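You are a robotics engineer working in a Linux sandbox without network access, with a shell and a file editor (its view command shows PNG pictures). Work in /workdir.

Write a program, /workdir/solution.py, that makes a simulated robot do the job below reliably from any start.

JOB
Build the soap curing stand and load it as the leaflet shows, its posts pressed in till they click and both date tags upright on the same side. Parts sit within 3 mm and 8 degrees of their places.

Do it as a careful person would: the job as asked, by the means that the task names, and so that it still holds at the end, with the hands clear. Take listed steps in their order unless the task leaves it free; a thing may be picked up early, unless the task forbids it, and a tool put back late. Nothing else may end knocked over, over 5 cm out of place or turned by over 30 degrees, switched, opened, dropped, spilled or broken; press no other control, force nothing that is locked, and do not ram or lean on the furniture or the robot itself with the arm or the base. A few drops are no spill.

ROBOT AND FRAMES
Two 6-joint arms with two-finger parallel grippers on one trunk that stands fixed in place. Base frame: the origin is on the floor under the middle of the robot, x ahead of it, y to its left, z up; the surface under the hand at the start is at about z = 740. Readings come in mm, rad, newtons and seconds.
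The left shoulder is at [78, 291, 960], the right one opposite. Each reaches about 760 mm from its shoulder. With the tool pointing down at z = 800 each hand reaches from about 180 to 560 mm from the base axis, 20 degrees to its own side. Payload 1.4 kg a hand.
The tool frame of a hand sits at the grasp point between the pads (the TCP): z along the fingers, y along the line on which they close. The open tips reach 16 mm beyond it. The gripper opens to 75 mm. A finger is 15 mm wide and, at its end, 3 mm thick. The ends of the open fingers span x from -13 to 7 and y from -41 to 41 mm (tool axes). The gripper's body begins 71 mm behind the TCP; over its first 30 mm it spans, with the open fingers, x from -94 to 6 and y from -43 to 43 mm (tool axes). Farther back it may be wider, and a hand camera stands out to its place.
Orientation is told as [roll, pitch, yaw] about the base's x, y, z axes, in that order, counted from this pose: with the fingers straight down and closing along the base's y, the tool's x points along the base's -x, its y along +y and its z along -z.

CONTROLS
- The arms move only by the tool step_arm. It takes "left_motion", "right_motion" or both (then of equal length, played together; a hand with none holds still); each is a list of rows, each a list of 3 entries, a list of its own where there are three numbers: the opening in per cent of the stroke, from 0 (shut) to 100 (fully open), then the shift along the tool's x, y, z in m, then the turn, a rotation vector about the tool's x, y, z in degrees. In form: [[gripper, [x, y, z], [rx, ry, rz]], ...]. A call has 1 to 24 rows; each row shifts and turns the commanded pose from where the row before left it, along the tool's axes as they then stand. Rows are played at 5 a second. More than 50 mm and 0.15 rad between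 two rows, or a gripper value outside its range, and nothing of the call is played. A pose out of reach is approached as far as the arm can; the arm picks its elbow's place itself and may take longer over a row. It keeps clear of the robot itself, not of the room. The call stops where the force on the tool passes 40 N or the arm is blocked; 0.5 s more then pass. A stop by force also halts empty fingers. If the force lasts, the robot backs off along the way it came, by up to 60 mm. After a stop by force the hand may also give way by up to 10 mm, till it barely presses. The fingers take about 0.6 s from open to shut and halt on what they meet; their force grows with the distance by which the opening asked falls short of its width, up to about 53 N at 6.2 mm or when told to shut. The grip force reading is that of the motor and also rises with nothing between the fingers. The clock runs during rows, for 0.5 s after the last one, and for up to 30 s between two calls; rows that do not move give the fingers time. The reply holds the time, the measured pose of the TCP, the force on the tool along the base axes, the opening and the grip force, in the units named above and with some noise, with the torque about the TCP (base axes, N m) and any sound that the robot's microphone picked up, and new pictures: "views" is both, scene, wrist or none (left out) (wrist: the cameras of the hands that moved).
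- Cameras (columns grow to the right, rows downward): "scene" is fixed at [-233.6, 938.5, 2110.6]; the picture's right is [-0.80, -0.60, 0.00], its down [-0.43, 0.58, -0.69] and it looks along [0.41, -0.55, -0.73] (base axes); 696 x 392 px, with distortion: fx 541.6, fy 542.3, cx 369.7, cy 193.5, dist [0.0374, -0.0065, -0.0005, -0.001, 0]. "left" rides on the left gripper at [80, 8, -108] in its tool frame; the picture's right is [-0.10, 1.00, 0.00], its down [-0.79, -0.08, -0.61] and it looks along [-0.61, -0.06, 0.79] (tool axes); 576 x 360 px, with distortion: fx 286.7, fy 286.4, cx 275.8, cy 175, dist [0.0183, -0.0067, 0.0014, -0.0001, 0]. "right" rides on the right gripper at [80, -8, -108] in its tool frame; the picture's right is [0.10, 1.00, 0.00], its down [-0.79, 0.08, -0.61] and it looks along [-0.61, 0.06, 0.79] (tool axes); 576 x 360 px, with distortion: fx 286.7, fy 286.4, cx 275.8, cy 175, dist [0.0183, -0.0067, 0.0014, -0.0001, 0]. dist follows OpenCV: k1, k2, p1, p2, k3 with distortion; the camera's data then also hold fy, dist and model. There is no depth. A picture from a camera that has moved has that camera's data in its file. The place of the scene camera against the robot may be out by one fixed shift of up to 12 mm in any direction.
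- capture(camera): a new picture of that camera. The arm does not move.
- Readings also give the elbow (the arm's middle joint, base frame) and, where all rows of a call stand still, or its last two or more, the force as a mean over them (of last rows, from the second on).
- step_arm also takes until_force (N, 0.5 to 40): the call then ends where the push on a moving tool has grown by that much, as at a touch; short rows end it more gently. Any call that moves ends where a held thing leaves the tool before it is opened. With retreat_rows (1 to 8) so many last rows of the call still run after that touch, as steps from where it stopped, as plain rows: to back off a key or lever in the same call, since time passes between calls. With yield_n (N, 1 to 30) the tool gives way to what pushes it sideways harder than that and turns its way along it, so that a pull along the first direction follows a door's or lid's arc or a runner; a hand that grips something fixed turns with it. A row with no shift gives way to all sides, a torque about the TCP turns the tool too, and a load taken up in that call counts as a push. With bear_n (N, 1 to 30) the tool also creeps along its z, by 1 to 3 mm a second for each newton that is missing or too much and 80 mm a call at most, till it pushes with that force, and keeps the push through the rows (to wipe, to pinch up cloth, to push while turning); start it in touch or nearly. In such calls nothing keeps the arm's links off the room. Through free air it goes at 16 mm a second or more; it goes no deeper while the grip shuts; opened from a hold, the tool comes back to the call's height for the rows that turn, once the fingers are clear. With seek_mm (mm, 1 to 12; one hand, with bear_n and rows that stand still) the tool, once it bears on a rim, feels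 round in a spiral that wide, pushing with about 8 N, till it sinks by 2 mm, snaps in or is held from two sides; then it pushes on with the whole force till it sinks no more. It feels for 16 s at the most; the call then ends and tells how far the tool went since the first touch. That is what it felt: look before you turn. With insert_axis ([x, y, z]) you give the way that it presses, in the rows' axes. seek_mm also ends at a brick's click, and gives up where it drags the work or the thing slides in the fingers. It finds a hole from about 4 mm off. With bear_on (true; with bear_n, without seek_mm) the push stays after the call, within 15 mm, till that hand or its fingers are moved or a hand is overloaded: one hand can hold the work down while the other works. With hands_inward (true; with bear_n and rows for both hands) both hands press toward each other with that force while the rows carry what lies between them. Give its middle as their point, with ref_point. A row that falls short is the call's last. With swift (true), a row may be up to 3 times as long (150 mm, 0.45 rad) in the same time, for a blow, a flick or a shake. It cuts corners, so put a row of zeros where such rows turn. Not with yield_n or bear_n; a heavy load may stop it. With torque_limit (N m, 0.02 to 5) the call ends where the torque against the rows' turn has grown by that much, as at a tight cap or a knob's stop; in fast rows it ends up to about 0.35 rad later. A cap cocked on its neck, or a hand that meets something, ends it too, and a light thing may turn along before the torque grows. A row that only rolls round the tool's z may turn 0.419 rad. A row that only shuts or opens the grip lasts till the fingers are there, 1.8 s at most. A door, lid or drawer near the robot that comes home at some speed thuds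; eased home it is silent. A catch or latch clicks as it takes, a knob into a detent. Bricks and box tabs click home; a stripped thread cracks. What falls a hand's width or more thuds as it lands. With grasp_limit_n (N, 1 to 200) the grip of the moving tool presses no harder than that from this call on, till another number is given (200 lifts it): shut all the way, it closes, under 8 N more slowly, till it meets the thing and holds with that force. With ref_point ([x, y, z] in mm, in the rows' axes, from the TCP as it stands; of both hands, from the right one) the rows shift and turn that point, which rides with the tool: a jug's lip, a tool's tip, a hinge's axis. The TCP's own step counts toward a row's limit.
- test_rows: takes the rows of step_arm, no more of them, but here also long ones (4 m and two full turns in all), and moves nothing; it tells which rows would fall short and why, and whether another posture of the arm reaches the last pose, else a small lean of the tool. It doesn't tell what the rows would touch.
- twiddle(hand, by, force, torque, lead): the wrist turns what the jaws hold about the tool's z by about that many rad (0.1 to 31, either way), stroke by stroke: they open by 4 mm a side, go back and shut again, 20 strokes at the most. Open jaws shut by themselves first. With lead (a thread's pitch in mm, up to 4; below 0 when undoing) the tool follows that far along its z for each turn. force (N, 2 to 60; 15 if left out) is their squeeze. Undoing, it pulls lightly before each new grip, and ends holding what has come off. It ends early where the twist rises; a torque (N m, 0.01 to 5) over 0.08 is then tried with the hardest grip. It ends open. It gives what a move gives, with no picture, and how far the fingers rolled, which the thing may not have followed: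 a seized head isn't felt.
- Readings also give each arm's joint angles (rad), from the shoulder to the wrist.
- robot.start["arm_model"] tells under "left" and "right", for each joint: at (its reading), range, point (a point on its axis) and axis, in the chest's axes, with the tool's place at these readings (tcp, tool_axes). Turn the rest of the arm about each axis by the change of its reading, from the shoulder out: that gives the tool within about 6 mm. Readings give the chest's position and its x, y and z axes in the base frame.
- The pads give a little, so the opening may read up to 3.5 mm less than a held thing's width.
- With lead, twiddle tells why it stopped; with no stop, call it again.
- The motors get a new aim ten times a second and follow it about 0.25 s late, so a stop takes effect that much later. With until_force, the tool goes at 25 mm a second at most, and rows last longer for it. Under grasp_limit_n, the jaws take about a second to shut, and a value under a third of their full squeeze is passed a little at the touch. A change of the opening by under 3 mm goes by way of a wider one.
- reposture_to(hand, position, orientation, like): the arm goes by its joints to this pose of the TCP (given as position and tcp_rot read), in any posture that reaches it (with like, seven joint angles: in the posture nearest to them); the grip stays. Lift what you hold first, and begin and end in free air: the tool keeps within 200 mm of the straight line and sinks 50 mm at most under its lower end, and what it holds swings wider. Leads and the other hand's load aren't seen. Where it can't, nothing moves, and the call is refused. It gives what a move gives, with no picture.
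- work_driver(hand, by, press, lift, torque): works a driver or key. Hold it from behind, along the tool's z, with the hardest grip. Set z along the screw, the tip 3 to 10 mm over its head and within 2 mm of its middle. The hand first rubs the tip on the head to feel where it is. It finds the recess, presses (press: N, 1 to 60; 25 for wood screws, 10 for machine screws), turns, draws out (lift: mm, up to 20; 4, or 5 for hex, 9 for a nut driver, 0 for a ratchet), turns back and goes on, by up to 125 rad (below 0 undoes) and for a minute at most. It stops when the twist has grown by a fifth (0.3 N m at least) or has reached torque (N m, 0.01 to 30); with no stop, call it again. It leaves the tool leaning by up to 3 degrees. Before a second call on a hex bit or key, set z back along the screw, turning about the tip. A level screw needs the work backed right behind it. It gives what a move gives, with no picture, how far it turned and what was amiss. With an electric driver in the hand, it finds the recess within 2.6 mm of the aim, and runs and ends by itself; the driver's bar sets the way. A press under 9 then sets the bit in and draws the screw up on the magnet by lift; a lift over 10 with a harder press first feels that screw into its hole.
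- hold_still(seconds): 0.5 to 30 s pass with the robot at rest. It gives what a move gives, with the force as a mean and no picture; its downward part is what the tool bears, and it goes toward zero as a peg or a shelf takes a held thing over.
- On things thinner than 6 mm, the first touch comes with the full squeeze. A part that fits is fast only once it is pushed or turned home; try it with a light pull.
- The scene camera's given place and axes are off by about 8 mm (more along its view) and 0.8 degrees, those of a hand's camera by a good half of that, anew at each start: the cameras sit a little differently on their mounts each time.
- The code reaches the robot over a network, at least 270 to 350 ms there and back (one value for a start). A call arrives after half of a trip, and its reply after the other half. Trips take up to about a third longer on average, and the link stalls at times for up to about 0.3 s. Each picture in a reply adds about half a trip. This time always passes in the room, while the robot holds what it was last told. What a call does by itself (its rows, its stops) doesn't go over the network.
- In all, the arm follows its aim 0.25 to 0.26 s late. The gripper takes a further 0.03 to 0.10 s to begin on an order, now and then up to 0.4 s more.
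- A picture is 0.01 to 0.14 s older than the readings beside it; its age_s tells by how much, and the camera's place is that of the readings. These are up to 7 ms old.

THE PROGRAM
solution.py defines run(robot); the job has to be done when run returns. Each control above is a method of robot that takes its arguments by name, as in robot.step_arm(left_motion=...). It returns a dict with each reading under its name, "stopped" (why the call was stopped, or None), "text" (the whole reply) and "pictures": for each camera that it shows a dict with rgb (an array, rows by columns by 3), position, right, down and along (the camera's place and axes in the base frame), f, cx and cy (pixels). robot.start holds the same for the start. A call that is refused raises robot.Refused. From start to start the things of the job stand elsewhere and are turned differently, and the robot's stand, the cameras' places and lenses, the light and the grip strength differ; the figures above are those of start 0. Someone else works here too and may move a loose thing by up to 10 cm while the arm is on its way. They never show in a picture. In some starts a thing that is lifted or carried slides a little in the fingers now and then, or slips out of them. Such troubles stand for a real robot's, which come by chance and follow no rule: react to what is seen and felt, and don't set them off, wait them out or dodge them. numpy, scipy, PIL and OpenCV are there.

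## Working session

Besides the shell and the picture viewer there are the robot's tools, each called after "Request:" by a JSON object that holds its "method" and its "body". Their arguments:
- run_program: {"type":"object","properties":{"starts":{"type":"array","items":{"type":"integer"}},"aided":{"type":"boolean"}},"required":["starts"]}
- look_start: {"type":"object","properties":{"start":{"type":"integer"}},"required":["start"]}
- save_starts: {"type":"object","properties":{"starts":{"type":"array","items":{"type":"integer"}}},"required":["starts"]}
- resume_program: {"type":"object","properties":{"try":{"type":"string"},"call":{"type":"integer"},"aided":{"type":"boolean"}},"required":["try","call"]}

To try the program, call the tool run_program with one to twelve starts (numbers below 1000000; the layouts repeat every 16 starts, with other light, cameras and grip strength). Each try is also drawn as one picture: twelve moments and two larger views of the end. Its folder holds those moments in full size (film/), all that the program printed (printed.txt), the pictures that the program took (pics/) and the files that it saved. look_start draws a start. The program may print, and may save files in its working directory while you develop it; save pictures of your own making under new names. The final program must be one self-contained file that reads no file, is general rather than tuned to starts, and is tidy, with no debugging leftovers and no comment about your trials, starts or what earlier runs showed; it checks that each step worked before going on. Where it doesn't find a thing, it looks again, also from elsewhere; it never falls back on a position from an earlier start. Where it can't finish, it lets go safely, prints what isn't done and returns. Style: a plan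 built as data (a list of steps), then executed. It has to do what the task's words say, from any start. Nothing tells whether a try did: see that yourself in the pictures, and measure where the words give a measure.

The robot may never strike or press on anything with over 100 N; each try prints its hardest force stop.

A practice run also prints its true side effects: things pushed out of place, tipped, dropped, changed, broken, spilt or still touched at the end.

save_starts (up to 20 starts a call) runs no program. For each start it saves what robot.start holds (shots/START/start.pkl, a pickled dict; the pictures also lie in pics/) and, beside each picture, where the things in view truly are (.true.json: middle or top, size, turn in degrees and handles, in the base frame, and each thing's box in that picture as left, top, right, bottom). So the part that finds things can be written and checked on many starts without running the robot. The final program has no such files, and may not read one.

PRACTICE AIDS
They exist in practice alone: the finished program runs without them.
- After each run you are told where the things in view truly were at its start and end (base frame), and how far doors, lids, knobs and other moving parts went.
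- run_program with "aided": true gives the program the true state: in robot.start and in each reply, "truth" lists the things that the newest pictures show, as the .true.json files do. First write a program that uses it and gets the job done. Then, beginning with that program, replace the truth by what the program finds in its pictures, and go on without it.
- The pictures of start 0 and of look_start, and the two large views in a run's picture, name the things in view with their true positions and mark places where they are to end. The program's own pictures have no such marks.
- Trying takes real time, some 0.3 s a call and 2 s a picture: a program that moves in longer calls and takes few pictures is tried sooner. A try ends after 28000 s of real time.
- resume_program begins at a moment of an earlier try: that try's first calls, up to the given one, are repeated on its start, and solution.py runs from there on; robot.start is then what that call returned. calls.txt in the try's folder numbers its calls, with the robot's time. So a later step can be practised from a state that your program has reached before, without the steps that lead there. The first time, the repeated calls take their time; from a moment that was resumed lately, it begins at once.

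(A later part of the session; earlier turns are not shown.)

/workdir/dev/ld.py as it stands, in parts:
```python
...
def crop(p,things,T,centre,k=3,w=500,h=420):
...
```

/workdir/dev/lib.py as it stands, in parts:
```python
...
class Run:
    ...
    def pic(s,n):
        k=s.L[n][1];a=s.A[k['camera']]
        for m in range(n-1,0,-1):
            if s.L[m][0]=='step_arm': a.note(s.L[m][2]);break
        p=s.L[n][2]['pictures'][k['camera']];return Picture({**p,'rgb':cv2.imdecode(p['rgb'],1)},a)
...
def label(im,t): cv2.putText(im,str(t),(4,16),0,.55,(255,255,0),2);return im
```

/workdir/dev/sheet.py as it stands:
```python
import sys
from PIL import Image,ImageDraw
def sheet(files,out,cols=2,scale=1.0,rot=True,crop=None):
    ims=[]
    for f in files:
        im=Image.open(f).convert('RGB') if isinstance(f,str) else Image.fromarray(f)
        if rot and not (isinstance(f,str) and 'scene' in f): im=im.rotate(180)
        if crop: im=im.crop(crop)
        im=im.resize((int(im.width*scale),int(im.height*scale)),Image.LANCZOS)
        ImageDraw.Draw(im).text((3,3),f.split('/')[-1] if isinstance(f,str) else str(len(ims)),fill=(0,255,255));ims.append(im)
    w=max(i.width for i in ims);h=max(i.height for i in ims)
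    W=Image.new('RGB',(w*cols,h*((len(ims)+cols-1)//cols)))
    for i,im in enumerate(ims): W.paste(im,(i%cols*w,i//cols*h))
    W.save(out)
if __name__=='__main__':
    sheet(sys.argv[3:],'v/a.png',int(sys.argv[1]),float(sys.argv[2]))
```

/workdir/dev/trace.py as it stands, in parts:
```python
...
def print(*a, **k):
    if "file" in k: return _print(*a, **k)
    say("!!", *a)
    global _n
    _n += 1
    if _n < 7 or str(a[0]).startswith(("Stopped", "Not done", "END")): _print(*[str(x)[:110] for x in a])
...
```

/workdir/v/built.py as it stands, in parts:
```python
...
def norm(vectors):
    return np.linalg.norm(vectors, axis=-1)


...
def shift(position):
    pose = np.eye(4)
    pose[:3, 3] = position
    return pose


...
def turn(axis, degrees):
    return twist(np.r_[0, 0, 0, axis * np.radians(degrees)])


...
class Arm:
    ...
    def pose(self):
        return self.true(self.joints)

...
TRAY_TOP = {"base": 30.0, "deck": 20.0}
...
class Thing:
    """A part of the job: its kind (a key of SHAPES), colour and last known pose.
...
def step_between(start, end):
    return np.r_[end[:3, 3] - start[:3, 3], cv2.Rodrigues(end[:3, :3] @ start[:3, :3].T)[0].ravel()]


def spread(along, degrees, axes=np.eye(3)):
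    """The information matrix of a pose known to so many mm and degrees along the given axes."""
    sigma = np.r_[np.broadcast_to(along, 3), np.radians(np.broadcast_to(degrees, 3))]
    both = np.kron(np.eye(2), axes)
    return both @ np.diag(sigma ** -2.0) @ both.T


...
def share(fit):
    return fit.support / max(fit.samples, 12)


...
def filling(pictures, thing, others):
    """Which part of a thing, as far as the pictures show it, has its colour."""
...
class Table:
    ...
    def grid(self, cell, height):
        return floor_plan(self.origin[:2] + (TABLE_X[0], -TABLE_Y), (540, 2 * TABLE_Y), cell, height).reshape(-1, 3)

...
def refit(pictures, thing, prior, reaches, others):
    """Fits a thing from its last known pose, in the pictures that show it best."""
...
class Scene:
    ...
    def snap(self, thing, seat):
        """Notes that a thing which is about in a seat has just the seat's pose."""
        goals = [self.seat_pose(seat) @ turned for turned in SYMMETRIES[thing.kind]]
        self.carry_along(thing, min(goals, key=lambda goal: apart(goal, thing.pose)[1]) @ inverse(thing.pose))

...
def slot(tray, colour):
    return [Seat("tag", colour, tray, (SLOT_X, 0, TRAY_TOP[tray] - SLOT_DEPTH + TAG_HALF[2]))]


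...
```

```bash
cd /workdir; cat src/30_picture.py; cat dev/lib.py dev/p1.py dev/w13.py
```

```text
# ------------------------------------------------------------------------------ pictures

# Logs of red over green and of green over blue. Charcoal is a grey darker than what is round it.
COLOURS = {"grey": (0.04, 0.12), "charcoal": (0.17, 0.2), "clay": (-0.13, 0.35), "rose": (0.36, 0.03),
           "honey": (0.27, 1.05), "blue": (-0.25, -0.15), "orange": (0.36, 0.7), "wood": (0.27, 0.42),
           "brown": (0.42, 0.4)}
UNSEEN, GREY, CHARCOAL = -1, 0, 1
FINGER, BODY = 1, 2


def unlike(logs, colour):
    """How far the logs of colours are from a named colour, which pales in bright light."""
    red, green, blue = np.moveaxis(logs, -1, 0)
    strength = 1 - 0.7 * (green - 4.95).clip(0)
    return np.hypot(red - green - strength * COLOURS[colour][0], 0.7 * (green - blue - strength * COLOURS[colour][1]))


def camera_pose(shot):
    left, _, right = np.linalg.svd(np.array([shot["right"], shot["down"], shot["along"]]).T)
    pose = shift(shot["position"])
    pose[:3, :3] = left @ right
    return pose


class Picture:
    """A picture of a hand camera, with the pose that it was taken from."""

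    def __init__(self, shot, arm):
        self.arm, self.width = arm, arm.width
        self.joints = arm.chain.solve(camera_pose(shot) @ inverse(arm.mount))[0]
        self.raw = cv2.GaussianBlur(np.asarray(shot["rgb"], np.uint8), (0, 0), 0.6)
        self.focal = np.array([shot["f"], shot.get("fy", shot["f"])])
        self.centre = np.array([shot["cx"], shot["cy"]])
        self.dist = np.array(shot.get("dist", np.zeros(5)), float)
        self.size = np.array(self.raw.shape[1::-1])
        self.update()

    def update(self):
        """Works out the true colours, the camera's pose, and which pixels the hand covers."""
        self.rgb = cv2.transform(self.raw, np.diag(self.arm.white_balance))
        self.tool = self.arm.true(self.joints)
        self.pose = self.tool @ self.arm.eye
        self.hand = np.zeros(self.rgb.shape[:2], np.uint8)
        fingers = finger_points(self.width + 0.01)
        body = np.array(list(itertools.product((7, -94), (-46, 46), (-66, -100))), float)
        for part, mark in ((fingers[fingers[:, 1] > 0], FINGER), (fingers[fingers[:, 1] < 0], FINGER), (body, BODY)):
            pixels = self.project(carry(self.tool, part))
            cv2.fillConvexPoly(self.hand, cv2.convexHull(pixels.round().astype(np.int32)), mark)
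        self.hand = cv2.dilate(self.hand, np.ones((9, 9), np.uint8))

    def local(self, points):
        return (points - self.pose[:3, 3]) @ self.pose[:3, :3]

    def project(self, points):
        local = self.local(points)
        x, y = np.moveaxis(local[..., :2] / np.maximum(local[..., 2:], 1), -1, 0).clip(-4, 4)
        k1, k2, p1, p2 = self.dist[:4]
        r2 = np.minimum(x * x + y * y, 2)
        radial = 1 + k1 * r2 + k2 * r2 * r2
        return self.centre + self.focal * np.stack([x * radial + 2 * p1 * x * y + p2 * (r2 + 2 * x * x),
                                                    y * radial + p1 * (r2 + 2 * y * y) + 2 * p2 * x * y], -1)

    def sees(self, points, pixels):
        """Which points lie in the picture and not behind the hand."""
        inside = np.all((pixels > 2) & (pixels < self.size - 3), -1) & (self.local(points)[..., 2] > 20)
        whole = np.where(inside[..., None], pixels, 0).round().astype(int)
        in_tool = (points - self.tool[:3, 3]) @ self.tool[:3, :3]
        between = (abs(in_tool[..., 1]) < self.width / 2 + 2) & (self.width > 14) & (in_tool[..., 2] > -60)
        cover = self.hand[whole[..., 1], whole[..., 0]]
        return inside & ((cover == 0) | (in_tool[..., 0] > 9) | between & (cover == FINGER))

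    def colours(self, pixels):
        """The colours at a two-dimensional array of pixels."""
        pixels = pixels.astype(np.float32)
        return cv2.remap(self.rgb, pixels[..., 0], pixels[..., 1], cv2.INTER_LINEAR,
                         borderMode=cv2.BORDER_REPLICATE).astype(np.float32)

    def named(self):
        """The number of the nearest named colour of each pixel."""
        logs = np.log(self.rgb.astype(np.float32) + 6)
        distances = [unlike(logs, colour) for colour in COLOURS]
        distances[CHARCOAL] += (logs[..., 1] > 4.8)
        named = np.argmin(distances, 0).astype(np.int8)
        around = cv2.morphologyEx(logs[..., 1], cv2.MORPH_CLOSE, np.ones((91, 91), np.uint8))
        dark = (around - logs[..., 1] > 0.42) & (logs[..., 1] < 4.65)
        return np.where(named <= CHARCOAL, dark, named)

    def labels(self, points):
        """The number of the named colour at each point, or UNSEEN."""
        pixels = self.project(points)
        seen = self.sees(points, pixels)
        columns, rows = pixels[seen].round().astype(int).T
        found = np.full(seen.shape, UNSEEN, np.int8)
        found[seen] = self.named[rows, columns]
        return found


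def hidden(eye, points, boxes, inset=0.3):
    """Which points have one of the boxes between them and the eye."""
    found = np.zeros(len(points), bool)
    way = eye - points + 1e-9
    for centre, half in boxes:
        low, high = (centre - half + inset - points) / way, (centre + half - inset - points) / way
        enter, leave = np.minimum(low, high).max(1), np.maximum(low, high).min(1)
        found |= (leave > np.maximum(enter, 0)) & (enter < 1)
    return found


def behind(picture, points, things):
    """Which points the picture can't show for one of the things."""
    found = np.zeros(len(points), bool)
    for thing in things:
        back = inverse(thing.pose)
        found |= hidden(carry(back, picture.pose[:3, 3]), carry(back, points), thing.shape.boxes)
    return found


def visible_edges(picture, thing, pose, others=()):
    """Points on the edges that the picture shows of a thing, their outward normals and kinds.

    Gripped charcoal shows its creases better than its outline. A gripped post's top is in the hand's shade.
    A gripped tag is seen on edge: only its corners tell how it hangs, so they count threefold.
    """
    edges, boxes, rounding = thing.shape
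    if thing.kind == "post":
        pose = pose @ turn(Z, heading(carry(inverse(pose), picture.pose[:3, 3])))
    eye = carry(inverse(pose), picture.pose[:3, 3])
    way = unit(eye - edges[:, :3])
    facing = np.stack([(way * edges[:, 3:6]).sum(1), (way * edges[:, 6:9]).sum(1)])
    front, back = facing > 0
    corner = (thing.gripped and thing.kind == "tag") & (edges[:, 3] == 0) & (edges[:, 6] == 0)
    crease = (facing.min(0) > 0.12) & (corner | (thing.gripped and thing.colour == "charcoal"))
    shaded = (edges[:, 2] > POST_BODY / 2) & (thing.gripped and thing.kind == "post")
    keep = np.where(edges[:, 9] == RIM, front, front != back) & ~shaded | crease
    keep = np.repeat(np.arange(len(edges)), keep * (1 + 2 * corner))
    edges, kinds = edges[keep], np.where(crease, CREASE, edges[:, 9])[keep]
    points = edges[:, :3]
    normals = unit(np.cross(np.cross(edges[:, 3:6], edges[:, 6:9]), points - eye))
    outward = edges[:, 6:9] + edges[:, 3:6] * (kinds != RIM)[:, None]
    normals *= np.sign((normals * outward).sum(1))[:, None]
    points = points + rounding * np.where((kinds == CREASE)[:, None], unit(outward), normals)
    keep = np.ones(len(points), bool)
    if len(boxes) > 1:
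        keep = ~hidden(eye, points, boxes) & ((kinds == RIM) | ~hidden(2 * points - eye, points, boxes))
    points, normals, kinds = carry(pose, points[keep]), normals[keep] @ pose[:3, :3].T, kinds[keep]
    keep = picture.sees(points, picture.project(points)) & ~behind(picture, points, others)
    return points[keep], normals[keep], kinds[keep]


def edge_strength(rgb, thing, kinds):
    """How much the colours along lines across a thing's edges look like leaving it, at each step."""
    logs = np.log(rgb + 6)
    if thing.kind in TRAY_TOP:
        like = logs[..., 0] - logs[..., 2] * (kinds == OUTLINE)[:, None]
        return 0.95 * (like[:, 2:-6] - like[:, 6:-2])
    away, light = unlike(logs, thing.colour), logs[..., 1]
    own = (2.5 - away[:, :-8] / 0.12).clip(0, 1)
    if thing.colour == "charcoal":
        away, own = away + 0.7 * light, own * ((4.8 - light[:, :-8]) / 0.2).clip(0, 1)
    rise = np.sqrt((away[:, 6:-2] - away[:, 2:-6]).clip(0) * (away[:, 8:] - away[:, :-8]).clip(0))
    shading = (abs(light[:, 2:-6] - light[:, 6:-2]) - 0.03).clip(0, 0.2)
    if thing.gripped:
        near, far = norm(logs[:, 6:-2] - logs[:, 2:-6]), norm(logs[:, 8:] - logs[:, :-8])
        crease = 1.5 * (2 * near - far) if thing.kind == "tag" else 0.9 * np.sqrt(near * far)
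        rise = np.where((kinds == CREASE)[:, None], np.maximum(crease, rise * (thing.kind != "tag")),
                        np.maximum(0.5 * np.sqrt(near * far), rise + 0.01)) - 0.01
    return own * (rise + shading * (0.5 if thing.kind == "post" else 0.2))


def match_edges(picture, thing, pixels, across, kinds, reach):
    """How far outward each edge lies from where it is expected (pixels), and how clear it is."""
    steps = np.arange(-reach - 2, reach + 2.01, 0.5)
    line = pixels[:, None] + across[:, None] * steps[:, None]
    along = across[:, None, ::-1] * [1.3, -1.3]
    rgb = sum(picture.colours(line + k * along) for k in (-1, 0, 1)) / 3
    drop = edge_strength(rgb, thing, kinds)
    slope = norm(rgb[:, 4:-2] - rgb[:, 2:-4])
    peak = (slope[:, 1:-1] >= slope[:, :-2]) & (slope[:, 1:-1] > slope[:, 2:])
    worth = peak * np.sqrt(drop.clip(0, 0.5)) * np.exp(-0.8 * (steps[4:-4] / reach) ** 2)
    best, rows = worth.argmax(1), np.arange(len(pixels))
    before, top, after = (slope[rows, best + k] for k in range(3))
    offset = steps[best + 4] + 0.25 * (before - after) / np.minimum(before - 2 * top + after, -1e-6)
    clear = np.clip((drop[rows, best] - 0.02) / 0.1, 0, 1) * (worth.max(1) > 0)
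    return offset.clip(-reach, reach), clear


Fit = namedtuple("Fit", "pose support samples information")


def moved(pose, step):
    """A pose shifted and turned about its own origin, both along the base frame's axes."""
    return shift(pose[:3, 3] + step[:3]) @ twist(np.r_[0, 0, 0, step[3:]]) @ shift(-pose[:3, 3]) @ pose


def step_between(start, end):
    return np.r_[end[:3, 3] - start[:3, 3], cv2.Rodrigues(end[:3, :3] @ start[:3, :3].T)[0].ravel()]


def spread(along, degrees, axes=np.eye(3)):
    """The information matrix of a pose known to so many mm and degrees along the given axes."""
    sigma = np.r_[np.broadcast_to(along, 3), np.radians(np.broadcast_to(degrees, 3))]
    both = np.kron(np.eye(2), axes)
    return both @ np.diag(sigma ** -2.0) @ both.T


def fit_edges(pictures, thing, start, prior, reaches, others=(), expected=None):
    """Moves the thing's model from start onto its edges in the pictures.

    prior holds it to the expected pose. Each of several pictures may be off by a pixel or
    two. support counts the edge samples that agree in the end.
    """
    pose, expected, size = start, start if expected is None else expected, 6 + 2 * len(pictures)
    stiffness, slips = np.eye(size) * (0.5 if len(pictures) > 1 else 1e6), np.zeros(size - 6)
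    stiffness[:6, :6] = prior
    for reach in reaches:
        rows, offsets, weights = [np.zeros((0, size))], [[]], [[]]
        for k, picture in enumerate(pictures):
            points, normals, kinds = visible_edges(picture, thing, pose, others)
            if len(points):
                across, own = (normals @ picture.pose[:3, :3])[:, :2], slice(2 * k, 2 * k + 2)
                scale = picture.focal[0] / picture.local(points)[:, 2] / norm(across)
                row = np.zeros((len(points), size))
                row[:, :6] = np.c_[normals, np.cross(points - pose[:3, 3], normals)] * scale[:, None]
                row[:, 6:][:, own] = unit(across)
                offset, clear = match_edges(picture, thing, picture.project(points) + slips[own], unit(across),
                                            kinds, reach)
                rows.append(row)
                offsets.append(offset)
                weights.append(clear)
        rows, offsets, weights = np.vstack(rows), np.concatenate(offsets), np.concatenate(weights)
        astray, step = np.r_[step_between(expected, pose), slips], np.zeros(size)
        for k in range(4):
            weighted = rows.T * (0.3 * weights / (1 + ((offsets - rows @ step) * (2 + k) / reach) ** 2))
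            step = np.linalg.solve(weighted @ rows + stiffness, weighted @ offsets - stiffness @ astray)
        pose, slips = moved(pose, step[:6]), slips + step[6:]
    agreed = weights * np.exp(-0.5 * ((offsets - rows @ step) / max(0.6, 0.25 * reach)) ** 2)
    return Fit(pose, agreed.sum(), len(agreed), (weighted @ rows)[:6, :6])


def share(fit):
    return fit.support / max(fit.samples, 12)


def merit(fit):
    return fit.support * share(fit)


def seen_twice(pictures, thing, others):
    """Whether two pictures or more show a good part of a thing's outline."""
    return sum(len(visible_edges(picture, thing, thing.pose, others)[0]) > 20 for picture in pictures) > 1


def filling(pictures, thing, others):
    """Which part of a thing, as far as the pictures show it, has its colour."""
    centre, half = thing.shape.boxes[0]
    points = carry(thing.pose, centre + half * np.array(list(itertools.product((-0.7, -0.25, 0.25, 0.7), repeat=3))))
    alike = []
    for picture in pictures:
        pixels = picture.project(points)
        logs = np.log(picture.colours(pixels[None])[0] + 6)
        like = (unlike(logs, thing.colour) < 0.24) & (logs[:, 1] < (4.8 if thing.colour == "charcoal" else 9))
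        alike += like[picture.sees(points, pixels) & ~behind(picture, points, others)].tolist()
    return np.mean(alike) if alike else 0.0


import sys,pickle,glob,time,os;sys.path.insert(0,'/workdir/dev')
exec(compile(''.join(open(f).read() for f in sorted(glob.glob('/workdir/src/*.py'))),'/workdir/v/built.py','exec'))
open('/workdir/v/built.py','w').write(''.join(open(f).read() for f in sorted(glob.glob('/workdir/src/*.py'))))
np.set_printoptions(precision=2,suppress=True,linewidth=190)
from sheet import sheet
def arms_of(st):
    class R: start=st
    return {h:Arm(R,h,k) for h,k in (('left',1),('right',-1))}
def overlay(p,things,k=2,im=None,others=()):
    if im is None: im=cv2.resize(p.rgb,None,fx=k,fy=k,interpolation=cv2.INTER_CUBIC)
    for t in things:
        pts=visible_edges(p,t,t.pose,others)[0]
        for u in p.project(pts): cv2.circle(im,tuple(int(v) for v in np.round((u+.5)*k-.5)),1 if k>2 else 0,(0,255,255),-1)
    return im
def handline(p,im,k=2):
    m=cv2.resize(p.hand,None,fx=k,fy=k);cs,_=cv2.findContours(m,cv2.RETR_LIST,cv2.CHAIN_APPROX_NONE);cv2.drawContours(im,cs,-1,(255,0,255),1);return im
def unpack(r):
    r['pictures']={h:{**p,'rgb':cv2.imdecode(p['rgb'],1)} for h,p in r['pictures'].items()};return r
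def readlog(d):
    f=open(d+'/log.pkl','rb');st=unpack(pickle.load(f));L=[]
    while True:
        try: n,k,r=pickle.load(f)
        except Exception: return st,L
        L.append((n,k,unpack(r)))
def survey_of(s):
    d='/workdir/runs/007_start%d'%s;st,L=readlog(d);A=arms_of(st);E,T=pickle.load(open(d+'/cal.pkl','rb'))
    A['right'].error,A['left'].error=E;P=[]
    for n,k,r in L:
        if n=='capture': P.append(Picture(r['pictures'][k['camera']],A[k['camera']]))
        else:
            for a in A.values(): a.note(r)
    return A,P,[Thing('base','brown',T[0]),Thing('deck','wood',T[1])],st
sys.path.insert(0,'/workdir')
def truth_things(s):
    from tr import things
    os.chdir('/workdir');out=[]
    for t in things(s%16):
        n=t['name'].split()
        if n[-1]=='soap':
            M=level(t['centre'],t['yaw']-90)
            if t['tilt']==90: M=M@turn(X,90)
            x=Thing('soap',n[1],M);x.tilt=t['tilt'];out.append(x)
        if n[-1]=='tag': x=Thing('tag',n[0],level(t['centre'],0));x.tilt=0;out.append(x)
    b=[x for x in out if x.colour=='orange'][0].position+(188,260,0)
    for y in (229,281,333,385): x=Thing('post','wood',level((b[0]-188,b[1]+y,802),0));x.tilt=0;out.append(x)
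    return out,b
def detail(p,t,pose=None,others=(),k=5,size=300):
    pose=t.pose if pose is None else pose
    pts,nr,kd=visible_edges(p,t,pose,others);c=p.project(pose[:3,3]);o=c-size/2/k
    im=cv2.warpAffine(p.rgb,np.array([[k,0,-o[0]*k],[0,k,-o[1]*k]],float),(size,size),flags=cv2.INTER_CUBIC)
    if len(pts):
        ac=unit((nr@p.pose[:3,:3])[:,:2]);px=p.project(pts);off,cl=match_edges(p,t,px,ac,kd,2)
        for u,a,f,w in zip(px,ac,off,cl):
            g=w*np.exp(-.5*(f/.6)**2);cv2.circle(im,tuple(np.round((u-o)*k).astype(int).tolist()),1,(0,255,255) if g>.5 else (255,0,0) if w<.5 else (255,255,0),-1)
    return im
class Run:
    def __init__(s,d):
        s.d=d='/workdir/runs/'+d;f=open(d+'/log.pkl','rb');s.st=unpack(pickle.load(f));s.L=[None];s.S=[]
        while True:
            try: s.L.append(pickle.load(f))
            except Exception: break
        f=open(d+'/state.pkl','rb')
        while True:
            try: s.S.append(pickle.load(f))
            except Exception: break
        s.A=arms_of(s.st);s.A['right'].error,s.A['left'].error=s.S[-1][2]
        if not os.environ.get('NOWB'):
            x=[y for y in s.S if y[1]=='survey'][0];tab=s.snap(x[0],'survey')[2];P=[s.pic(n) for n in range(1,x[0]+1) if s.L[n][0]=='capture']
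            for a in s.A.values(): a.white_balance=tab.white_balance([p for p in P if p.arm is a])
    def pic(s,n):
        k=s.L[n][1];a=s.A[k['camera']]
        for m in range(n-1,0,-1):
            if s.L[m][0]=='step_arm': a.note(s.L[m][2]);break
        p=s.L[n][2]['pictures'][k['camera']];return Picture({**p,'rgb':cv2.imdecode(p['rgb'],1)},a)
    def snap(s,n,tag=''):
        c=[x for x in s.S if x[0]<=n and x[1].startswith(tag)];x=[y for y in c if y[0]==c[-1][0]][0]
        T=[]
        for k,c,M,seat in x[3]: T.append(Thing(k,c,M));T[-1].seat=seat and Seat(*seat)
        tab=Table.__new__(Table);tab.__dict__.update(x[5] or {});return T,dict(x[4]),tab
    def truth(s,n): return s.L[n][2].get('truth')
def grid(ims,cols,name='v/a.png'):
    h=max(i.shape[0] for i in ims);w=max(i.shape[1] for i in ims);ims=[np.pad(i,((0,h-i.shape[0]),(0,w-i.shape[1]),(0,0))) for i in ims]
    ims+=[ims[0]*0]*(-len(ims)%cols);cv2.imwrite('/workdir/'+name,np.vstack([np.hstack(ims[k:k+cols]) for k in range(0,len(ims),cols)])[...,::-1])
def label(im,t): cv2.putText(im,str(t),(4,16),0,.55,(255,255,0),2);return im
from ld import *
def job_at(R,n,tag=''):
    class Rb: start=R.st;Refused=KeyError
    J=Job(Rb,PLAN);sc=J.scene
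    for a in sc.arms: a.error=R.A[a.name].error
    T,H,tab=R.snap(n,tag);sc.things,sc.table=T,tab;sc.trays={t.kind:t for t in T if t.kind in TRAY_TOP};sc.inspect=lambda t:0
    return J
def lean_of(M): return int(np.degrees(np.arctan2(-M[2,0],-M[2,2])))
def show(m): return m and '%s %s %s w%d lean %d>%d c%.1f %s %s ax %s'%(m.thing.name,m.thing.position,m.arm.name,m.grasp.width,lean_of(m.thing.pose@m.grasp.pose),lean_of(m.target@m.grasp.pose),m.cost,'SEAT' if m.seat else 'STAGE',m.target[:3,3],m.target[:3,2])
if __name__=='__main__':
    R=Run('024_start44')
    for n,tag in ((399,'move'),(418,'stock')):
        J=job_at(R,n,tag);sc=J.scene
        print([(t.name,t.position.round().tolist(),bool(t.seat)) for t in sc.things if t.kind in('post','base','deck')])
        t=[t for t in sc.things if t.kind=='post' and not t.seat][0];print(t.pose)
        seat=J.open_seats(PLAN[2])[0];print(sc.seat_pose(seat)[:3,3])
        pl=J.planner(t);b=pl.source.best()[0].reshape(2,-1);print(np.isfinite(b).sum(1))
        st=pl.choices([sc.seat_pose(seat)]);st.check(0,pl.obstacles,leaving=True);g=st.best()[0].reshape(2,-1)
        for k,a in enumerate(sc.arms): print(a.name,'src',[(i,round(float(c),1)) for i,c in enumerate(b[k]) if np.isfinite(c)],'goal',[(i,round(float(c),1)) for i,c in enumerate(g[k]) if np.isfinite(c)])
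        t0=time.time();m=pl.move_to(seat,sc.seat_pose(seat),sc.arms[1],False);print(show(m),time.time()-t0)
from ld import *
R=Run(sys.argv[1]);name=sys.argv[2];ns=list(map(int,sys.argv[3:]));P=[R.pic(n) for n in ns];c=np.array(eval(os.environ['AT']))
T,H,tab=R.snap(ns[-1],'stock');t=min([t for t in T if name in t.name],key=lambda t:norm(t.position-c))
near=[p for p in P if norm(p.pose[:3,3]-t.position)<430]
fit=refit(near,t,spread(3,2),(5,4,3,2),T);print(len(near),share(fit),fit.samples,step_between(t.pose,fit.pose)*[1,1,1,57,57,57],filling(near,t,[u for u in T if u is not t]))
for p in near:
    f=refit([p],t,spread(3,2),(5,4,3,2),T);print(p.arm.name,share(f),f.samples,step_between(t.pose,f.pose)*[1,1,1,57,57,57])
grid([label(crop(p,[t],T,t.position,float(os.environ.get('K',2.5))),n) for p,n in zip(P,ns)],3)
```

```bash
cd /workdir/dev; cat ld.py; AT="(548,-22,874)" K=4 timeout 200 python w13.py 028_start74 "orange" 462 465 467 469 472 474; sed -n 1,60p ../src/45_search.py | head -5; grep -n "def refit" -A14 ../src/*.py; grep -n "^SURE" ../src/*.py
```

```text
from lib import *
def loadstate(R,n):
    """picture, things, held thing with the pose after the fit"""
    p=R.pic(n);c=[x for x in R.S if x[0]==n and x[1] in('tray','load')] or [x for x in R.S if x[0]>=n][:1]
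    x=c[-1];T=[]
    for k,col,M,seat in x[3]: T.append(Thing(k,col,M));T[-1].seat=seat and Seat(*seat)
    hold=dict(x[4]).get(p.arm.name);t=None
    if hold is not None:
        M=p.tool@hold;mv=[y for y in R.S if y[0]<=n and y[1]=='load'][-1]
        t=min(T,key=lambda t:norm(t.position-M[:3,3])) if x[1]=='tray' else None
        if t: t.pose=M
    return p,T,t
def crop(p,things,T,centre,k=3,w=500,h=420):
    c=p.project(centre);o=c-np.array([w,h])/2/k
    im=cv2.warpAffine(p.rgb,np.array([[k,0,-o[0]*k],[0,k,-o[1]*k]],float),(w,h),flags=cv2.INTER_CUBIC)
    im=(255*(im/255.)**float(os.environ.get('G',0.7))).astype(np.uint8)
    for t in things:
        pts,nr,kd=visible_edges(p,t,t.pose,[u for u in T if u is not t])
        if len(pts):
            ac=unit((nr@p.pose[:3,:3])[:,:2]);px=p.project(pts);off,cl=match_edges(p,t,px,ac,kd,2)
            for u,f,wt in zip(px,off,cl):
                g=wt*np.exp(-.5*(f/.6)**2);cv2.circle(im,tuple(np.round((u-o)*k).astype(int).tolist()),1,(0,255,255) if g>.5 else (255,0,0) if wt<.5 else (255,255,0),-1)
    return im
if __name__=='__main__':
    R=Run(sys.argv[1]);ims=[]
    for n in map(int,sys.argv[2:]):
        p,T,t=loadstate(R,n);c=t.position if t else carry(p.tool,20*Z)
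        ims.append(label(crop(p,([t] if t else [])+[u for u in T if u.kind in TRAY_TOP and os.environ.get('T')],T,c,float(os.environ.get('K',2.5))),n))
        if t:
            u=min([u for u in R.truth(n) if t.kind in u['name']],key=lambda u:norm(np.array(u['centre'])-t.position),default=None)
            b=[v for v in R.truth(n) if 'base' in v['name']]
            print(n,t.position,'tilt %.0f'%np.degrees(np.arccos(abs(t.pose[2,2]))),'true',u and (u['centre'],u['tilt'],u['yaw']),'base',b and (b[0]['centre'],b[0]['yaw']))
    grid(ims,int(os.environ.get('C',3)))
# ------------------------------------------------------------- the table and what is on it
# Lengths on the table count from the place that is meant for the base.

TABLE_X, TABLE_Y, MAT_X, MAT_Y = (-257, 282), 600, (-222, 62), 436
SILL_Y, SILL_Z = 527, (200, 290)
../src/45_search.py:238:def refit(pictures, thing, prior, reaches, others):
../src/45_search.py-239-    """Fits a thing from its last known pose, in the pictures that show it best."""
../src/45_search.py-240-    def worth(picture):
../src/45_search.py-241-        points = carry(thing.pose, thing.shape.edges[::7, :3])
../src/45_search.py-242-        return picture.sees(points, picture.project(points)).mean() / norm(thing.position - picture.pose[:3, 3])
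../src/45_search.py-243-
../src/45_search.py-244-    near = [other for other in others if other is not thing and
../src/45_search.py-245-            (other.kind in TRAY_TOP or norm(other.position - thing.position) < 160)]
../src/45_search.py-246-    return fit_edges(sorted(pictures, key=worth)[-6:], thing, thing.pose, prior, reaches, near)
../src/45_search.py:88:SURE = {"soap": 0.52, "tag": 0.44, "post": 0.42, "base": 0.4, "deck": 0.45}Traceback (most recent call last):
  File "/workdir/dev/w13.py", line 3, in <module>
    T,H,tab=R.snap(ns[-1],'stock');t=min([t for t in T if name in t.name],key=lambda t:norm(t.position-c))
                                     ~~~^^^^^^^^^^^^^^^^^^^^^^^^^^^^^^^^^^^^^^^^^^^^^^^^^^^^^^^^^^^^^^^^^^
ValueError: min() iterable argument is empty
```

```bash
cd /workdir/dev; cat > w14.py <<'E'
from ld import *
# usage: run name snapN pics...
R=Run(sys.argv[1]);name=sys.argv[2];sn=int(sys.argv[3]);ns=list(map(int,sys.argv[4:]));P=[R.pic(n) for n in ns];c=np.array(eval(os.environ['AT']))
T,H,tab=R.snap(sn);t=min([t for t in T if name in t.name],key=lambda t:norm(t.position-c));print(t.position,t.seat)
near=[p for p in P if norm(p.pose[:3,3]-t.position)<430]
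fit=refit(near,t,spread(3,2),(5,4,3,2),T);print(len(near),share(fit),fit.samples,step_between(t.pose,fit.pose)*[1,1,1,57,57,57],filling(near,t,[u for u in T if u is not t]))
for p,n in zip(P,ns):
    f=refit([p],t,spread(3,2),(5,4,3,2),T);print(n,p.arm.name,round(share(f),2),f.samples,step_between(t.pose,f.pose)*[1,1,1,57,57,57])
grid([label(crop(p,[t],T,t.position,float(os.environ.get('K',2.5))),n) for p,n in zip(P,ns)],3)
E
AT="(548,-22,874)" K=4 timeout 200 python w14.py 028_start74 "orange" 462 462 465 467 469 472 474
```

```text
[548.65 -22.81 874.  ] Seat(kind='tag', colour='orange', tray='deck', offset=(-36.1, 0, np.float64(28.0)))
6 0.2986202633437415 235 [-0.77  2.7   0.46 -0.46 -2.03 -0.2 ] 0.8955223880597015
462 right 0.44 35 [-1.55  0.21  0.63 -0.01 -0.59  0.16]
465 right 0.22 40 [ 0.54  3.79  0.09 -0.06  0.01 -0.03]
467 right 0.31 38 [-1.91  0.6  -1.97 -0.18 -0.22  0.24]
469 right 0.66 38 [-1.9  -0.4  -1.42 -0.07 -0.38 -0.42]
472 right 0.14 40 [ 0.5   3.4   0.02  0.01  0.   -0.04]
474 right 0.22 40 [ 0.18  0.81  1.21 -0.14  0.08  0.21]
```

View /workdir/v/a.png

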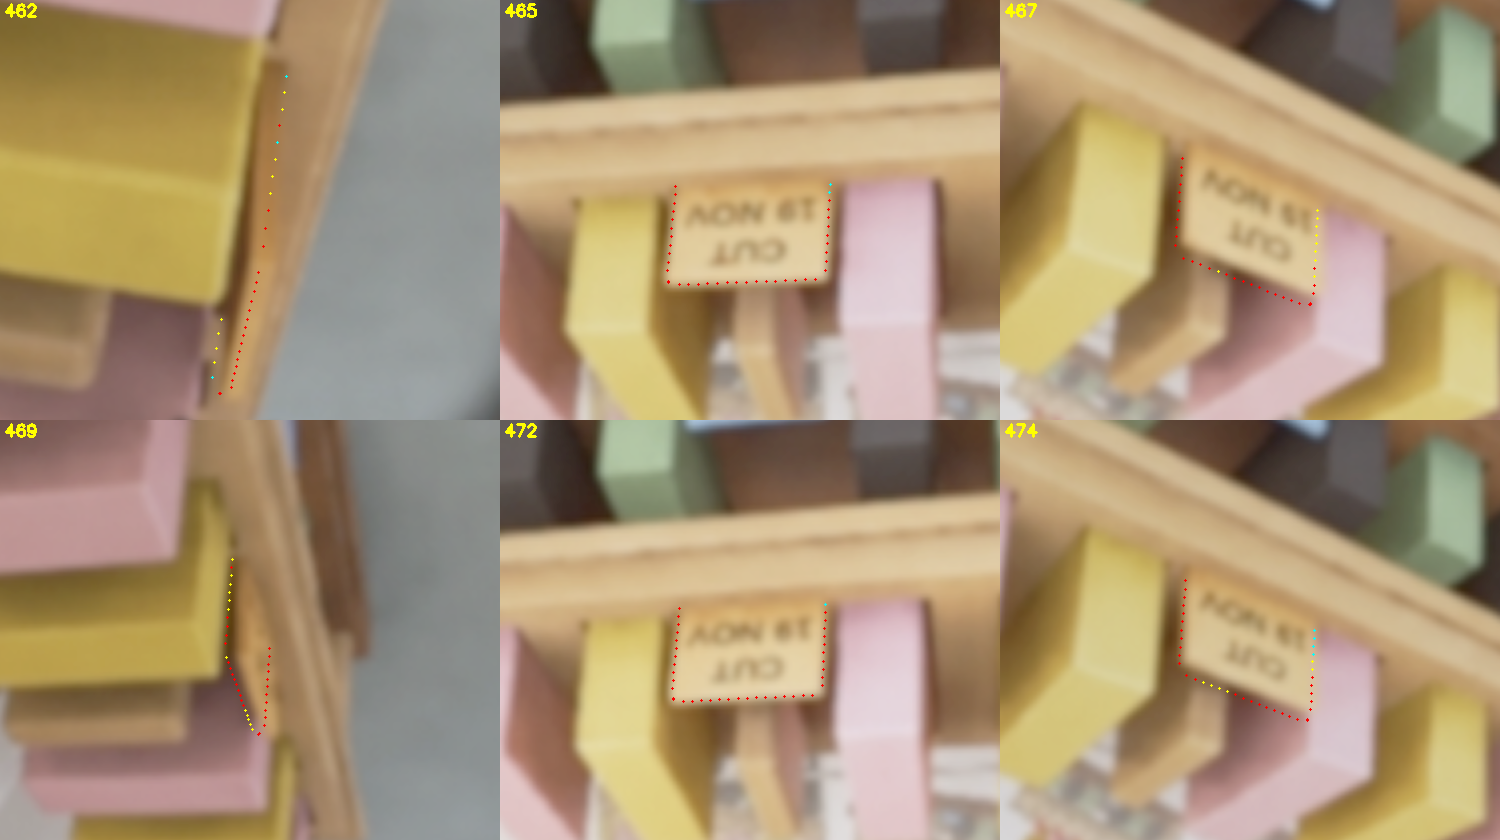

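```bash
cd /workdir/dev; AT="(584,-22,846)" K=1 timeout 200 python w14.py 028_start74 "deck" 467 469 472 474 476 478 481
```

```text
[584.75 -22.79 846.  ] Seat(kind='deck', colour='wood', tray='base', offset=(0, 0, 100.0))
6 0.3604949952337133 895 [-1.31 -0.9  -0.61  0.01  0.53  0.07] 1.0
469 right 0.37 76 [ 0.65  0.16  0.22  0.28 -0.53 -0.64]
472 right 0.44 247 [ 0.31 -0.05  1.26 -0.24  0.26 -0.05]
474 right 0.38 181 [-0.63 -1.93 -1.63  0.21  0.27  0.06]
476 right 0.41 204 [-1.14 -0.81 -1.75  0.07  0.08  0.2 ]
478 right 0.36 95 [-1.42  0.35 -0.05  0.29 -0.8  -0.08]
481 left 0.52 78 [-1.    0.07 -0.5  -0.72 -0.85 -0.27]
```

View /workdir/v/a.png

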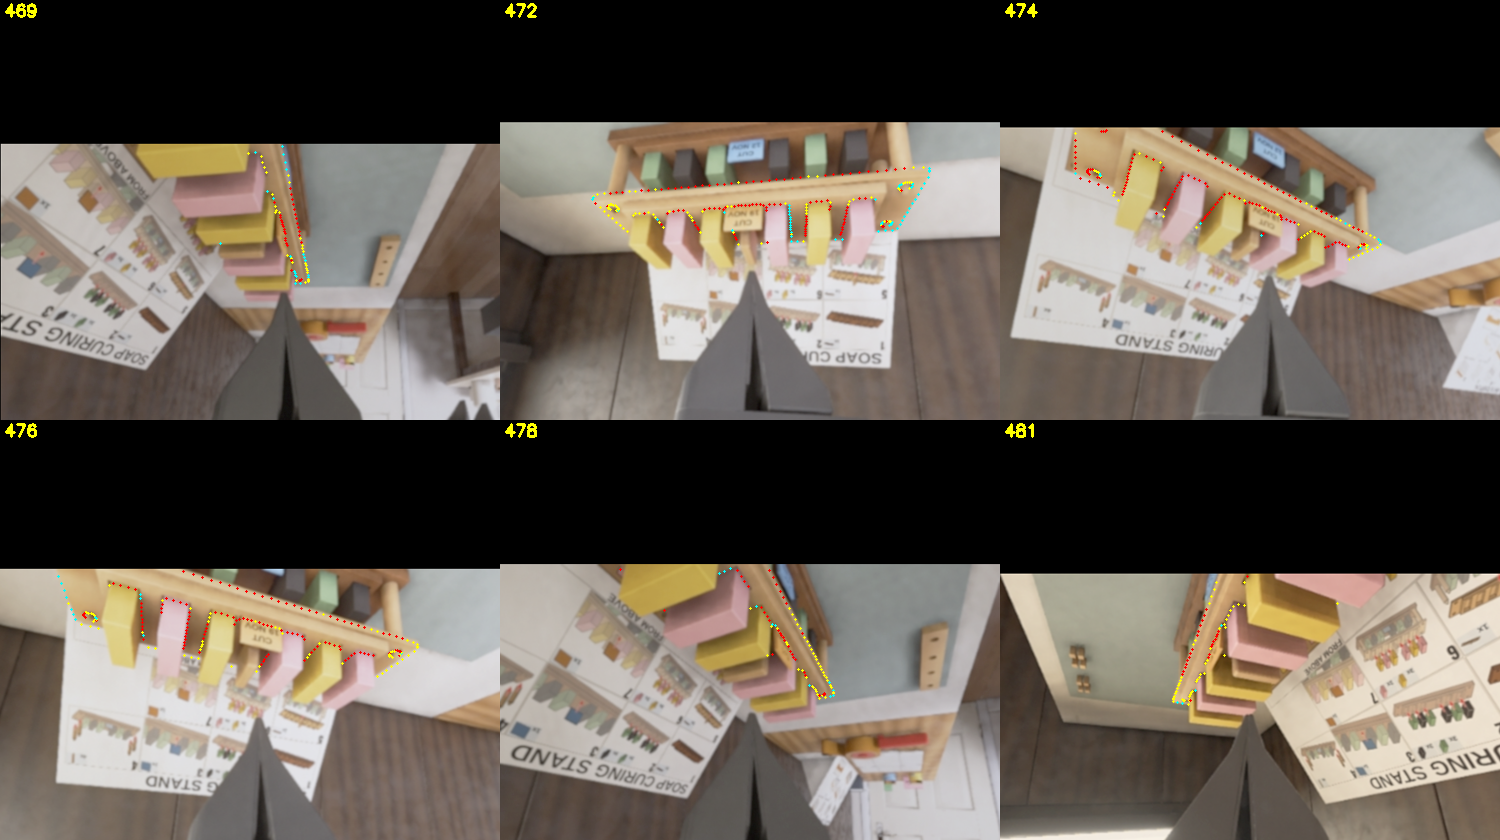

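```bash
cd /workdir/dev; cat trace.py | head -90; ls ../runs | tail -60 | tr '\n' ' '
```

```text
_run = run
_print = print
def print(*a, **k):
    if "file" in k: return _print(*a, **k)
    say("!!", *a)
    global _n
    _n += 1
    if _n < 7 or str(a[0]).startswith(("Stopped", "Not done", "END")): _print(*[str(x)[:110] for x in a])
_n = 0
STATE = open("state.pkl", "wb") if LOG else None
D = np.array([1, 1, 1, 57.3, 57.3, 57.3])
def lean_of(M): return int(np.degrees(np.arctan2(-M[2, 0], -M[2, 2])))
def snap(tag):
    sc = JOB.scene
    pickle.dump((SPY.n, tag, [a.error for a in sc.arms], [(t.kind, t.colour, t.pose, t.seat and tuple(t.seat)) for t in sc.things],
                 [(a.name, a.hold) for a in sc.arms if a.load], sc.table and dict(sc.table.__dict__)), STATE); STATE.flush()
def wrap(cls, name, before=None, after=None):
    old = getattr(cls, name)
    def new(self, *a, **k):
        keep = before(self, *a, **k) if before else None
        r = old(self, *a, **k)
        if after: after(self, keep, r, *a, **k)
        return r
    setattr(cls, name, new)
def _init(self, keep, r, *a):
    global JOB
    JOB = self
wrap(Job, "__init__", None, _init)
def _move(s):
    m = s.move; snap("move")
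    say("MOVE", m.thing.name, m.thing.position, m.arm.name, "w%d lean %d>%d askew %s cost %.1f" % (m.grasp.width, lean_of(m.thing.pose @ m.grasp.pose), lean_of(m.target @ m.grasp.pose), m.askew, m.cost), "SEAT" if m.seat else "STAGE", m.target[:3, 3])
wrap(Handling, "carry_out", _move)
wrap(Scene, "survey", None, lambda s, k, r: (snap("survey"), say("SURVEY", [(t.name, t.position.round().tolist()) for t in s.things], "lost", [t.name for t in s.lost])))
wrap(Scene, "confirm", lambda s, p, t: (snap("confirm " + t.name), t.pose)[1], lambda s, k, r, p, t: say("  confirm", t.name, step_between(k, t.pose) * D, "share %.2f n%d" % (share(r), r.samples)))
wrap(Scene, "sight_tray", lambda s, p, t, st: (snap("tray"), t.pose)[1], lambda s, k, r, p, t, st: say("  tray", None if r is None else step_between(k, r) * D))
wrap(Handling, "sight_load", lambda s, p: (snap("load"), p.tool @ s.arm.hold)[1], lambda s, k, r, p: say("  load", step_between(k, r.pose) * D, "share %.2f n%d" % (share(r), r.samples), "rel", step_between(s.target, s.thing.pose) * D))
wrap(Handling, "sink", None, lambda s, k, r, h: say("  sunk to %.0f" % h, step_between(s.target, s.arm.pose @ s.arm.hold) * D))
wrap(Handling, "push_home", None, lambda s, k, r: say("  HOME" if r else "  PECK", s.thing.name, "%.1f" % s.height(), s.arm.heard))
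wrap(Scene, "mislay", lambda s, t: (snap("mislay"), say("  MISLAY", t.name, t.position)))
wrap(Scene, "take_stock", lambda s, p: (snap("stock"), {t: t.pose for t in s.things + s.lost})[1], lambda s, k, r, p: say("  STOCK", [(t.name[:6], "S" if t.seat else "L" if t in s.lost else round(float(apart(k[t], t.pose)[0]))) for t in r]))
wrap(Scene, "pick_out", lambda s, *a, **kw: (snap("search"), list(s.lost))[1], lambda s, k, r, *a, **kw: say("  FOUND", [(t.name, t.position.round().tolist(), t.pose[2, :3].round(2).tolist(), bool(t.seat)) for t in k if t not in s.lost], "lost", [t.name for t in s.lost]))
_refit = refit
def run(robot):
    global SPY
    SPY = Spy(robot)
    try: _run(SPY)
    except Exception: say(traceback.format_exc()); _print(traceback.format_exc()[-250:])
    snap("end"); print("END calls %d cpu %.0f troubles %d seated %d" % (SPY.n, time.process_time(), _n, sum(bool(t.seat) for t in JOB.scene.things)))
013_start5 014_start1 014_start12 014_start15 014_start2 014_start5 014_start9 015_start5 016_start0 016_start11 016_start6 016_start7 017_start3 017_start4 017_start9 018_start15 019_start0 019_start7 020_start17 020_start19 020_start26 020_start31 021_start27 021_start33 021_start35 021_start47 022_start16 022_start18 022_start21 022_start22 023_start23 023_start24 023_start28 023_start29 023_start30 023_start42 024_start32 024_start39 024_start44 024_start45 025_start48 025_start53 025_start55 025_start58 026_start49 026_start52 026_start53 026_start58 027_start50 027_start51 027_start57 027_start59 028_start65 028_start67 028_start68 028_start73 028_start74 028_start75 028_start78 028_start79 
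```

```bash
cd /workdir/dev; cat > w15.py <<'E'
from ld import *
import lib,re,glob
src=open('/workdir/v/built.py').read()
es=src[src.index('def edge_strength'):src.index('def match_edges')]
def setw(w): exec(es.replace('(0.5 if thing.kind == "post" else 0.2)','(0.5 if thing.kind == "post" else %f if thing.kind=="tag" else 0.2)'%w),lib.__dict__)
for d in sys.argv[1:]:
    try: R=Run(d)
    except Exception as e: print(d,e);continue
    out=[];last=0
    for x in R.S:
        if x[1]!='stock': continue
        n=x[0];ns=[m for m in range(n,max(last,n-12),-1) if R.L[m][0]=='capture'][:2];last=n
        T,H,tab=R.snap(n,'stock');P=[R.pic(m) for m in ns]
        tr={t.kind:t for t in T if t.kind in TRAY_TOP}
        if len(tr)<2 or n>520: continue
        s=''
        for tray,col in(('base','blue'),('deck','orange')):
            if (tray=='deck')!=bool(tr['deck'].seat): continue
            t=[t for t in T if t.kind=='tag' and t.colour==col and t.seat];pos=bool(t)
            t=t[0] if t else Thing('tag',col,tr[tray].pose@shift(slot(tray,col)[0].offset)@turn(Z,0))
            near=[p for p in P if norm(p.pose[:3,3]-t.position)<430];r=[]
            for w in(.2,.5):
                setw(w);f=refit(near,t,spread(3,2),(5,4,3,2),T);r.append(share(f))
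            if f.samples>=50: s+=' %s%s %.2f/%.2f'%(col[0],'+' if pos else '-',*r)
        setw(.2)
        for k,t in tr.items():
            near=[p for p in P if norm(p.pose[:3,3]-t.position)<430];f=refit(near,t,spread(3,2),(5,4,3,2),T)
            if f.samples>=(200 if k=='base' else 50) and (k=='base' or t.seat): s+=' %s%d %.2f'%(k[0].upper(),sum(1 for u in T if u.seat and u.seat.tray==k),share(f))
        out.append('%d:%s'%(n,s))
    print(d,' | '.join(out),flush=True)
E
(timeout 550 python w15.py 022_start16 022_start18 022_start21 022_start22 023_start23 023_start24 023_start28 023_start29 023_start30 > ../v/o1.txt 2>&1 &
timeout 550 python w15.py 023_start42 028_start65 028_start67 028_start68 028_start73 028_start74 028_start75 028_start78 028_start79 > ../v/o2.txt 2>&1; wait); cat ../v/o1.txt ../v/o2.txt
```

```text
022_start16 107: | 181: b- 0.00/0.00 B6 0.73 | 185: b- 0.00/0.00 B6 0.82 | 239: b+ 0.95/0.95 B7 0.63 | 315: b+ 0.95/0.95 B11 0.52 | 320: B11 0.48 | 344: o- 0.05/0.10 D0 0.76 | 461: o- 0.26/0.31 D6 0.58 | 484: o+ 0.71/0.81 B12 0.39 D7 0.43
022_start18 291: b- 0.00/0.00 B6 0.75 | 376: b+ 0.83/0.83 B7 0.67 | 507: b+ 0.84/0.85 B11 0.49
022_start21 164: b- 0.00/0.00 B6 0.84 | 190: b+ 0.90/0.91 B7 0.67 | 280: b+ 0.89/0.89 B11 0.52 | 301: o- 0.05/0.11 D0 0.76 | 438: o- 0.07/0.11 D6 0.59 | 463: o+ 0.71/0.82 D7 0.46
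022_start22 167: b- 0.00/0.00 B6 0.77 | 196: b+ 0.73/0.75 B7 0.53 | 295: b+ 0.75/0.75 | 299: b+ 0.76/0.76 | 303: b+ 0.76/0.77 | 325: o- 0.16/0.18 D0 0.74 | 462: o- 0.09/0.18 D6 0.52 | 466: D6 0.47 | 491: o+ 0.63/0.86 D7 0.36 | 495: o+ 0.57/0.82 D7 0.37
023_start23 155: b- 0.00/0.00 | 159: b- 0.00/0.00 B6 0.79 | 185: b+ 0.84/0.84 B7 0.62 | 265: b+ 0.87/0.87 B11 0.47 | 286: o- 0.08/0.13 D0 0.73 | 413: o- 0.19/0.22 D6 0.53 | 437: o+ 0.58/0.83 D7 0.41
023_start24 179: b- 0.00/0.00 B6 0.78 | 210: b+ 0.83/0.83 B7 0.69 | 289: b+ 0.97/0.97 B11 0.49 | 311: o- 0.05/0.14 D0 0.75 | 377: | 453: o- 0.22/0.18 D6 0.55 | 457: o- 0.15/0.20 D6 0.48 | 485: o+ 0.68/0.84 B12 0.48 D7 0.39 | 489: o+ 0.60/0.82 B12 0.48 D7 0.38
023_start28 180: b- 0.00/0.00 B6 0.74 | 212: b+ 0.87/0.87 B7 0.69 | 290: b+ 0.89/0.89 B11 0.47 | 311: o- 0.07/0.11 D0 0.73 | 441: o- 0.05/0.14 D6 0.51 | 465: o+ 0.39/0.80 D7 0.39
023_start29 167: b- 0.00/0.00 B6 0.72 | 171: B6 0.83 | 195: b+ 0.91/0.91 B7 0.68 | 271: b+ 0.88/0.89 B11 0.45 | 292: o- 0.11/0.16 D0 0.75 | 422: o- 0.08/0.13 D6 0.47 | 446: o+ 0.45/0.74 D7 0.41 | 450: o+ 0.47/0.77 B12 0.45 D7 0.40
023_start30 162: b- 0.00/0.00 B6 0.75 | 187: b+ 0.96/0.96 B7 0.64 | 266: b+ 0.76/0.76 B11 0.58 | 270: B11 0.57 | 291: o- 0.10/0.23 D0 0.74 | 411: o- 0.18/0.28 D6 0.54 | 415: o- 0.27/0.03 D6 0.52 | 444: o+ 0.52/0.79 D7 0.46 | 448: o+ 0.61/0.84 D7 0.46
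023_start42 154: b- 0.00/0.00 B6 0.80 | 185: b+ 0.72/0.72 B7 0.62 | 270: b+ 0.88/0.89 B11 0.45 | 305: o- 0.01/0.08 D0 0.73 | 438: o- 0.06/0.11 D6 0.59 | 467: o+ 0.62/0.80 B12 0.39 D7 0.36 | 471: o+ 0.59/0.83 B12 0.39 D7 0.38
028_start65 176: b- 0.00/0.00 B6 0.74 | 203: b+ 0.87/0.87 B7 0.70 | 279: b+ 0.84/0.84 B11 0.49 | 300: o- 0.04/0.13 D0 0.75 | 387: D4 0.53 | 440: o- 0.15/0.11 D6 0.52 | 467: o+ 0.53/0.81 B12 0.45 D7 0.46 | 471: o+ 0.50/0.83 D7 0.45
028_start67 154: b- 0.00/0.00 | 158: B6 0.73 | 183: b+ 0.84/0.85 B7 0.65 | 265: b+ 0.90/0.90 B11 0.51 | 291: o- 0.03/0.06 D0 0.78 | 406: D6 0.50 | 434: D7 0.58 | 438: D7 0.59 | 442: D7 0.56 | 446: D7 0.56 | 450: D7 0.55 | 454: D7 0.57
028_start68 138: | 174: b- 0.00/0.00 B6 0.78 | 201: b+ 0.94/0.94 B7 0.68 | 277: b+ 0.95/0.94 B11 0.46 | 299: o- 0.01/0.17 D0 0.77 | 401: D5 0.59 | 444: o- 0.14/0.18 D6 0.59 | 467: o+ 0.63/0.80 D7 0.43 | 471: o+ 0.59/0.76 D7 0.42
028_start73 282: b- 0.00/0.00 B6 0.76 | 312: b+ 0.94/0.94 B7 0.73 | 387: b+ 0.82/0.82 B11 0.52 | 391: B11 0.51 | 429: o- 0.05/0.10 D0 0.77
028_start74 152: b- 0.00/0.00 B6 0.77 | 158: b- 0.00/0.00 B6 0.81 | 188: b+ 0.93/0.93 B7 0.67 | 278: b+ 0.85/0.86 B11 0.42 | 300: o- 0.05/0.09 B12 0.38 D0 0.72 | 440: o- 0.09/0.15 D6 0.47 | 467: o+ 0.20/0.47 B12 0.39 D7 0.41 | 474: o- 0.16/0.39 D6 0.36
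028_start75 57: | 162: b- 0.00/0.00 B6 0.73 | 166: b- 0.00/0.00 B6 0.74 | 191: b+ 0.82/0.82 B7 0.77 | 260: b+ 0.81/0.80 B11 0.58 | 264: B11 0.57 | 286: o- 0.12/0.26 D0 0.71 | 397: o- 0.08/0.12 D6 0.63 | 423: o+ 0.56/0.74 D7 0.50
028_start78 150: b- 0.00/0.00 B6 0.80 | 154: B6 0.78 | 178: b+ 0.82/0.85 B7 0.69 | 249: b+ 0.80/0.82 B11 0.60 | 253: | 275: o- 0.12/0.16 D0 0.73 | 424: o- 0.19/0.24 D6 0.52 | 428: o- 0.07/0.10 D6 0.54 | 452: o+ 0.61/0.76 D7 0.49
028_start79 174: | 190: | 217: b- 0.00/0.00 B6 0.79 | 223: b- 0.00/0.00 B6 0.77 | 229: b- 0.00/0.00 B6 0.79 | 256: b+ 0.74/0.75 B7 0.62 | 340: b+ 0.83/0.82 B11 0.49 | 364: o- 0.08/0.16 D0 0.76 | 376: D0 0.69
```

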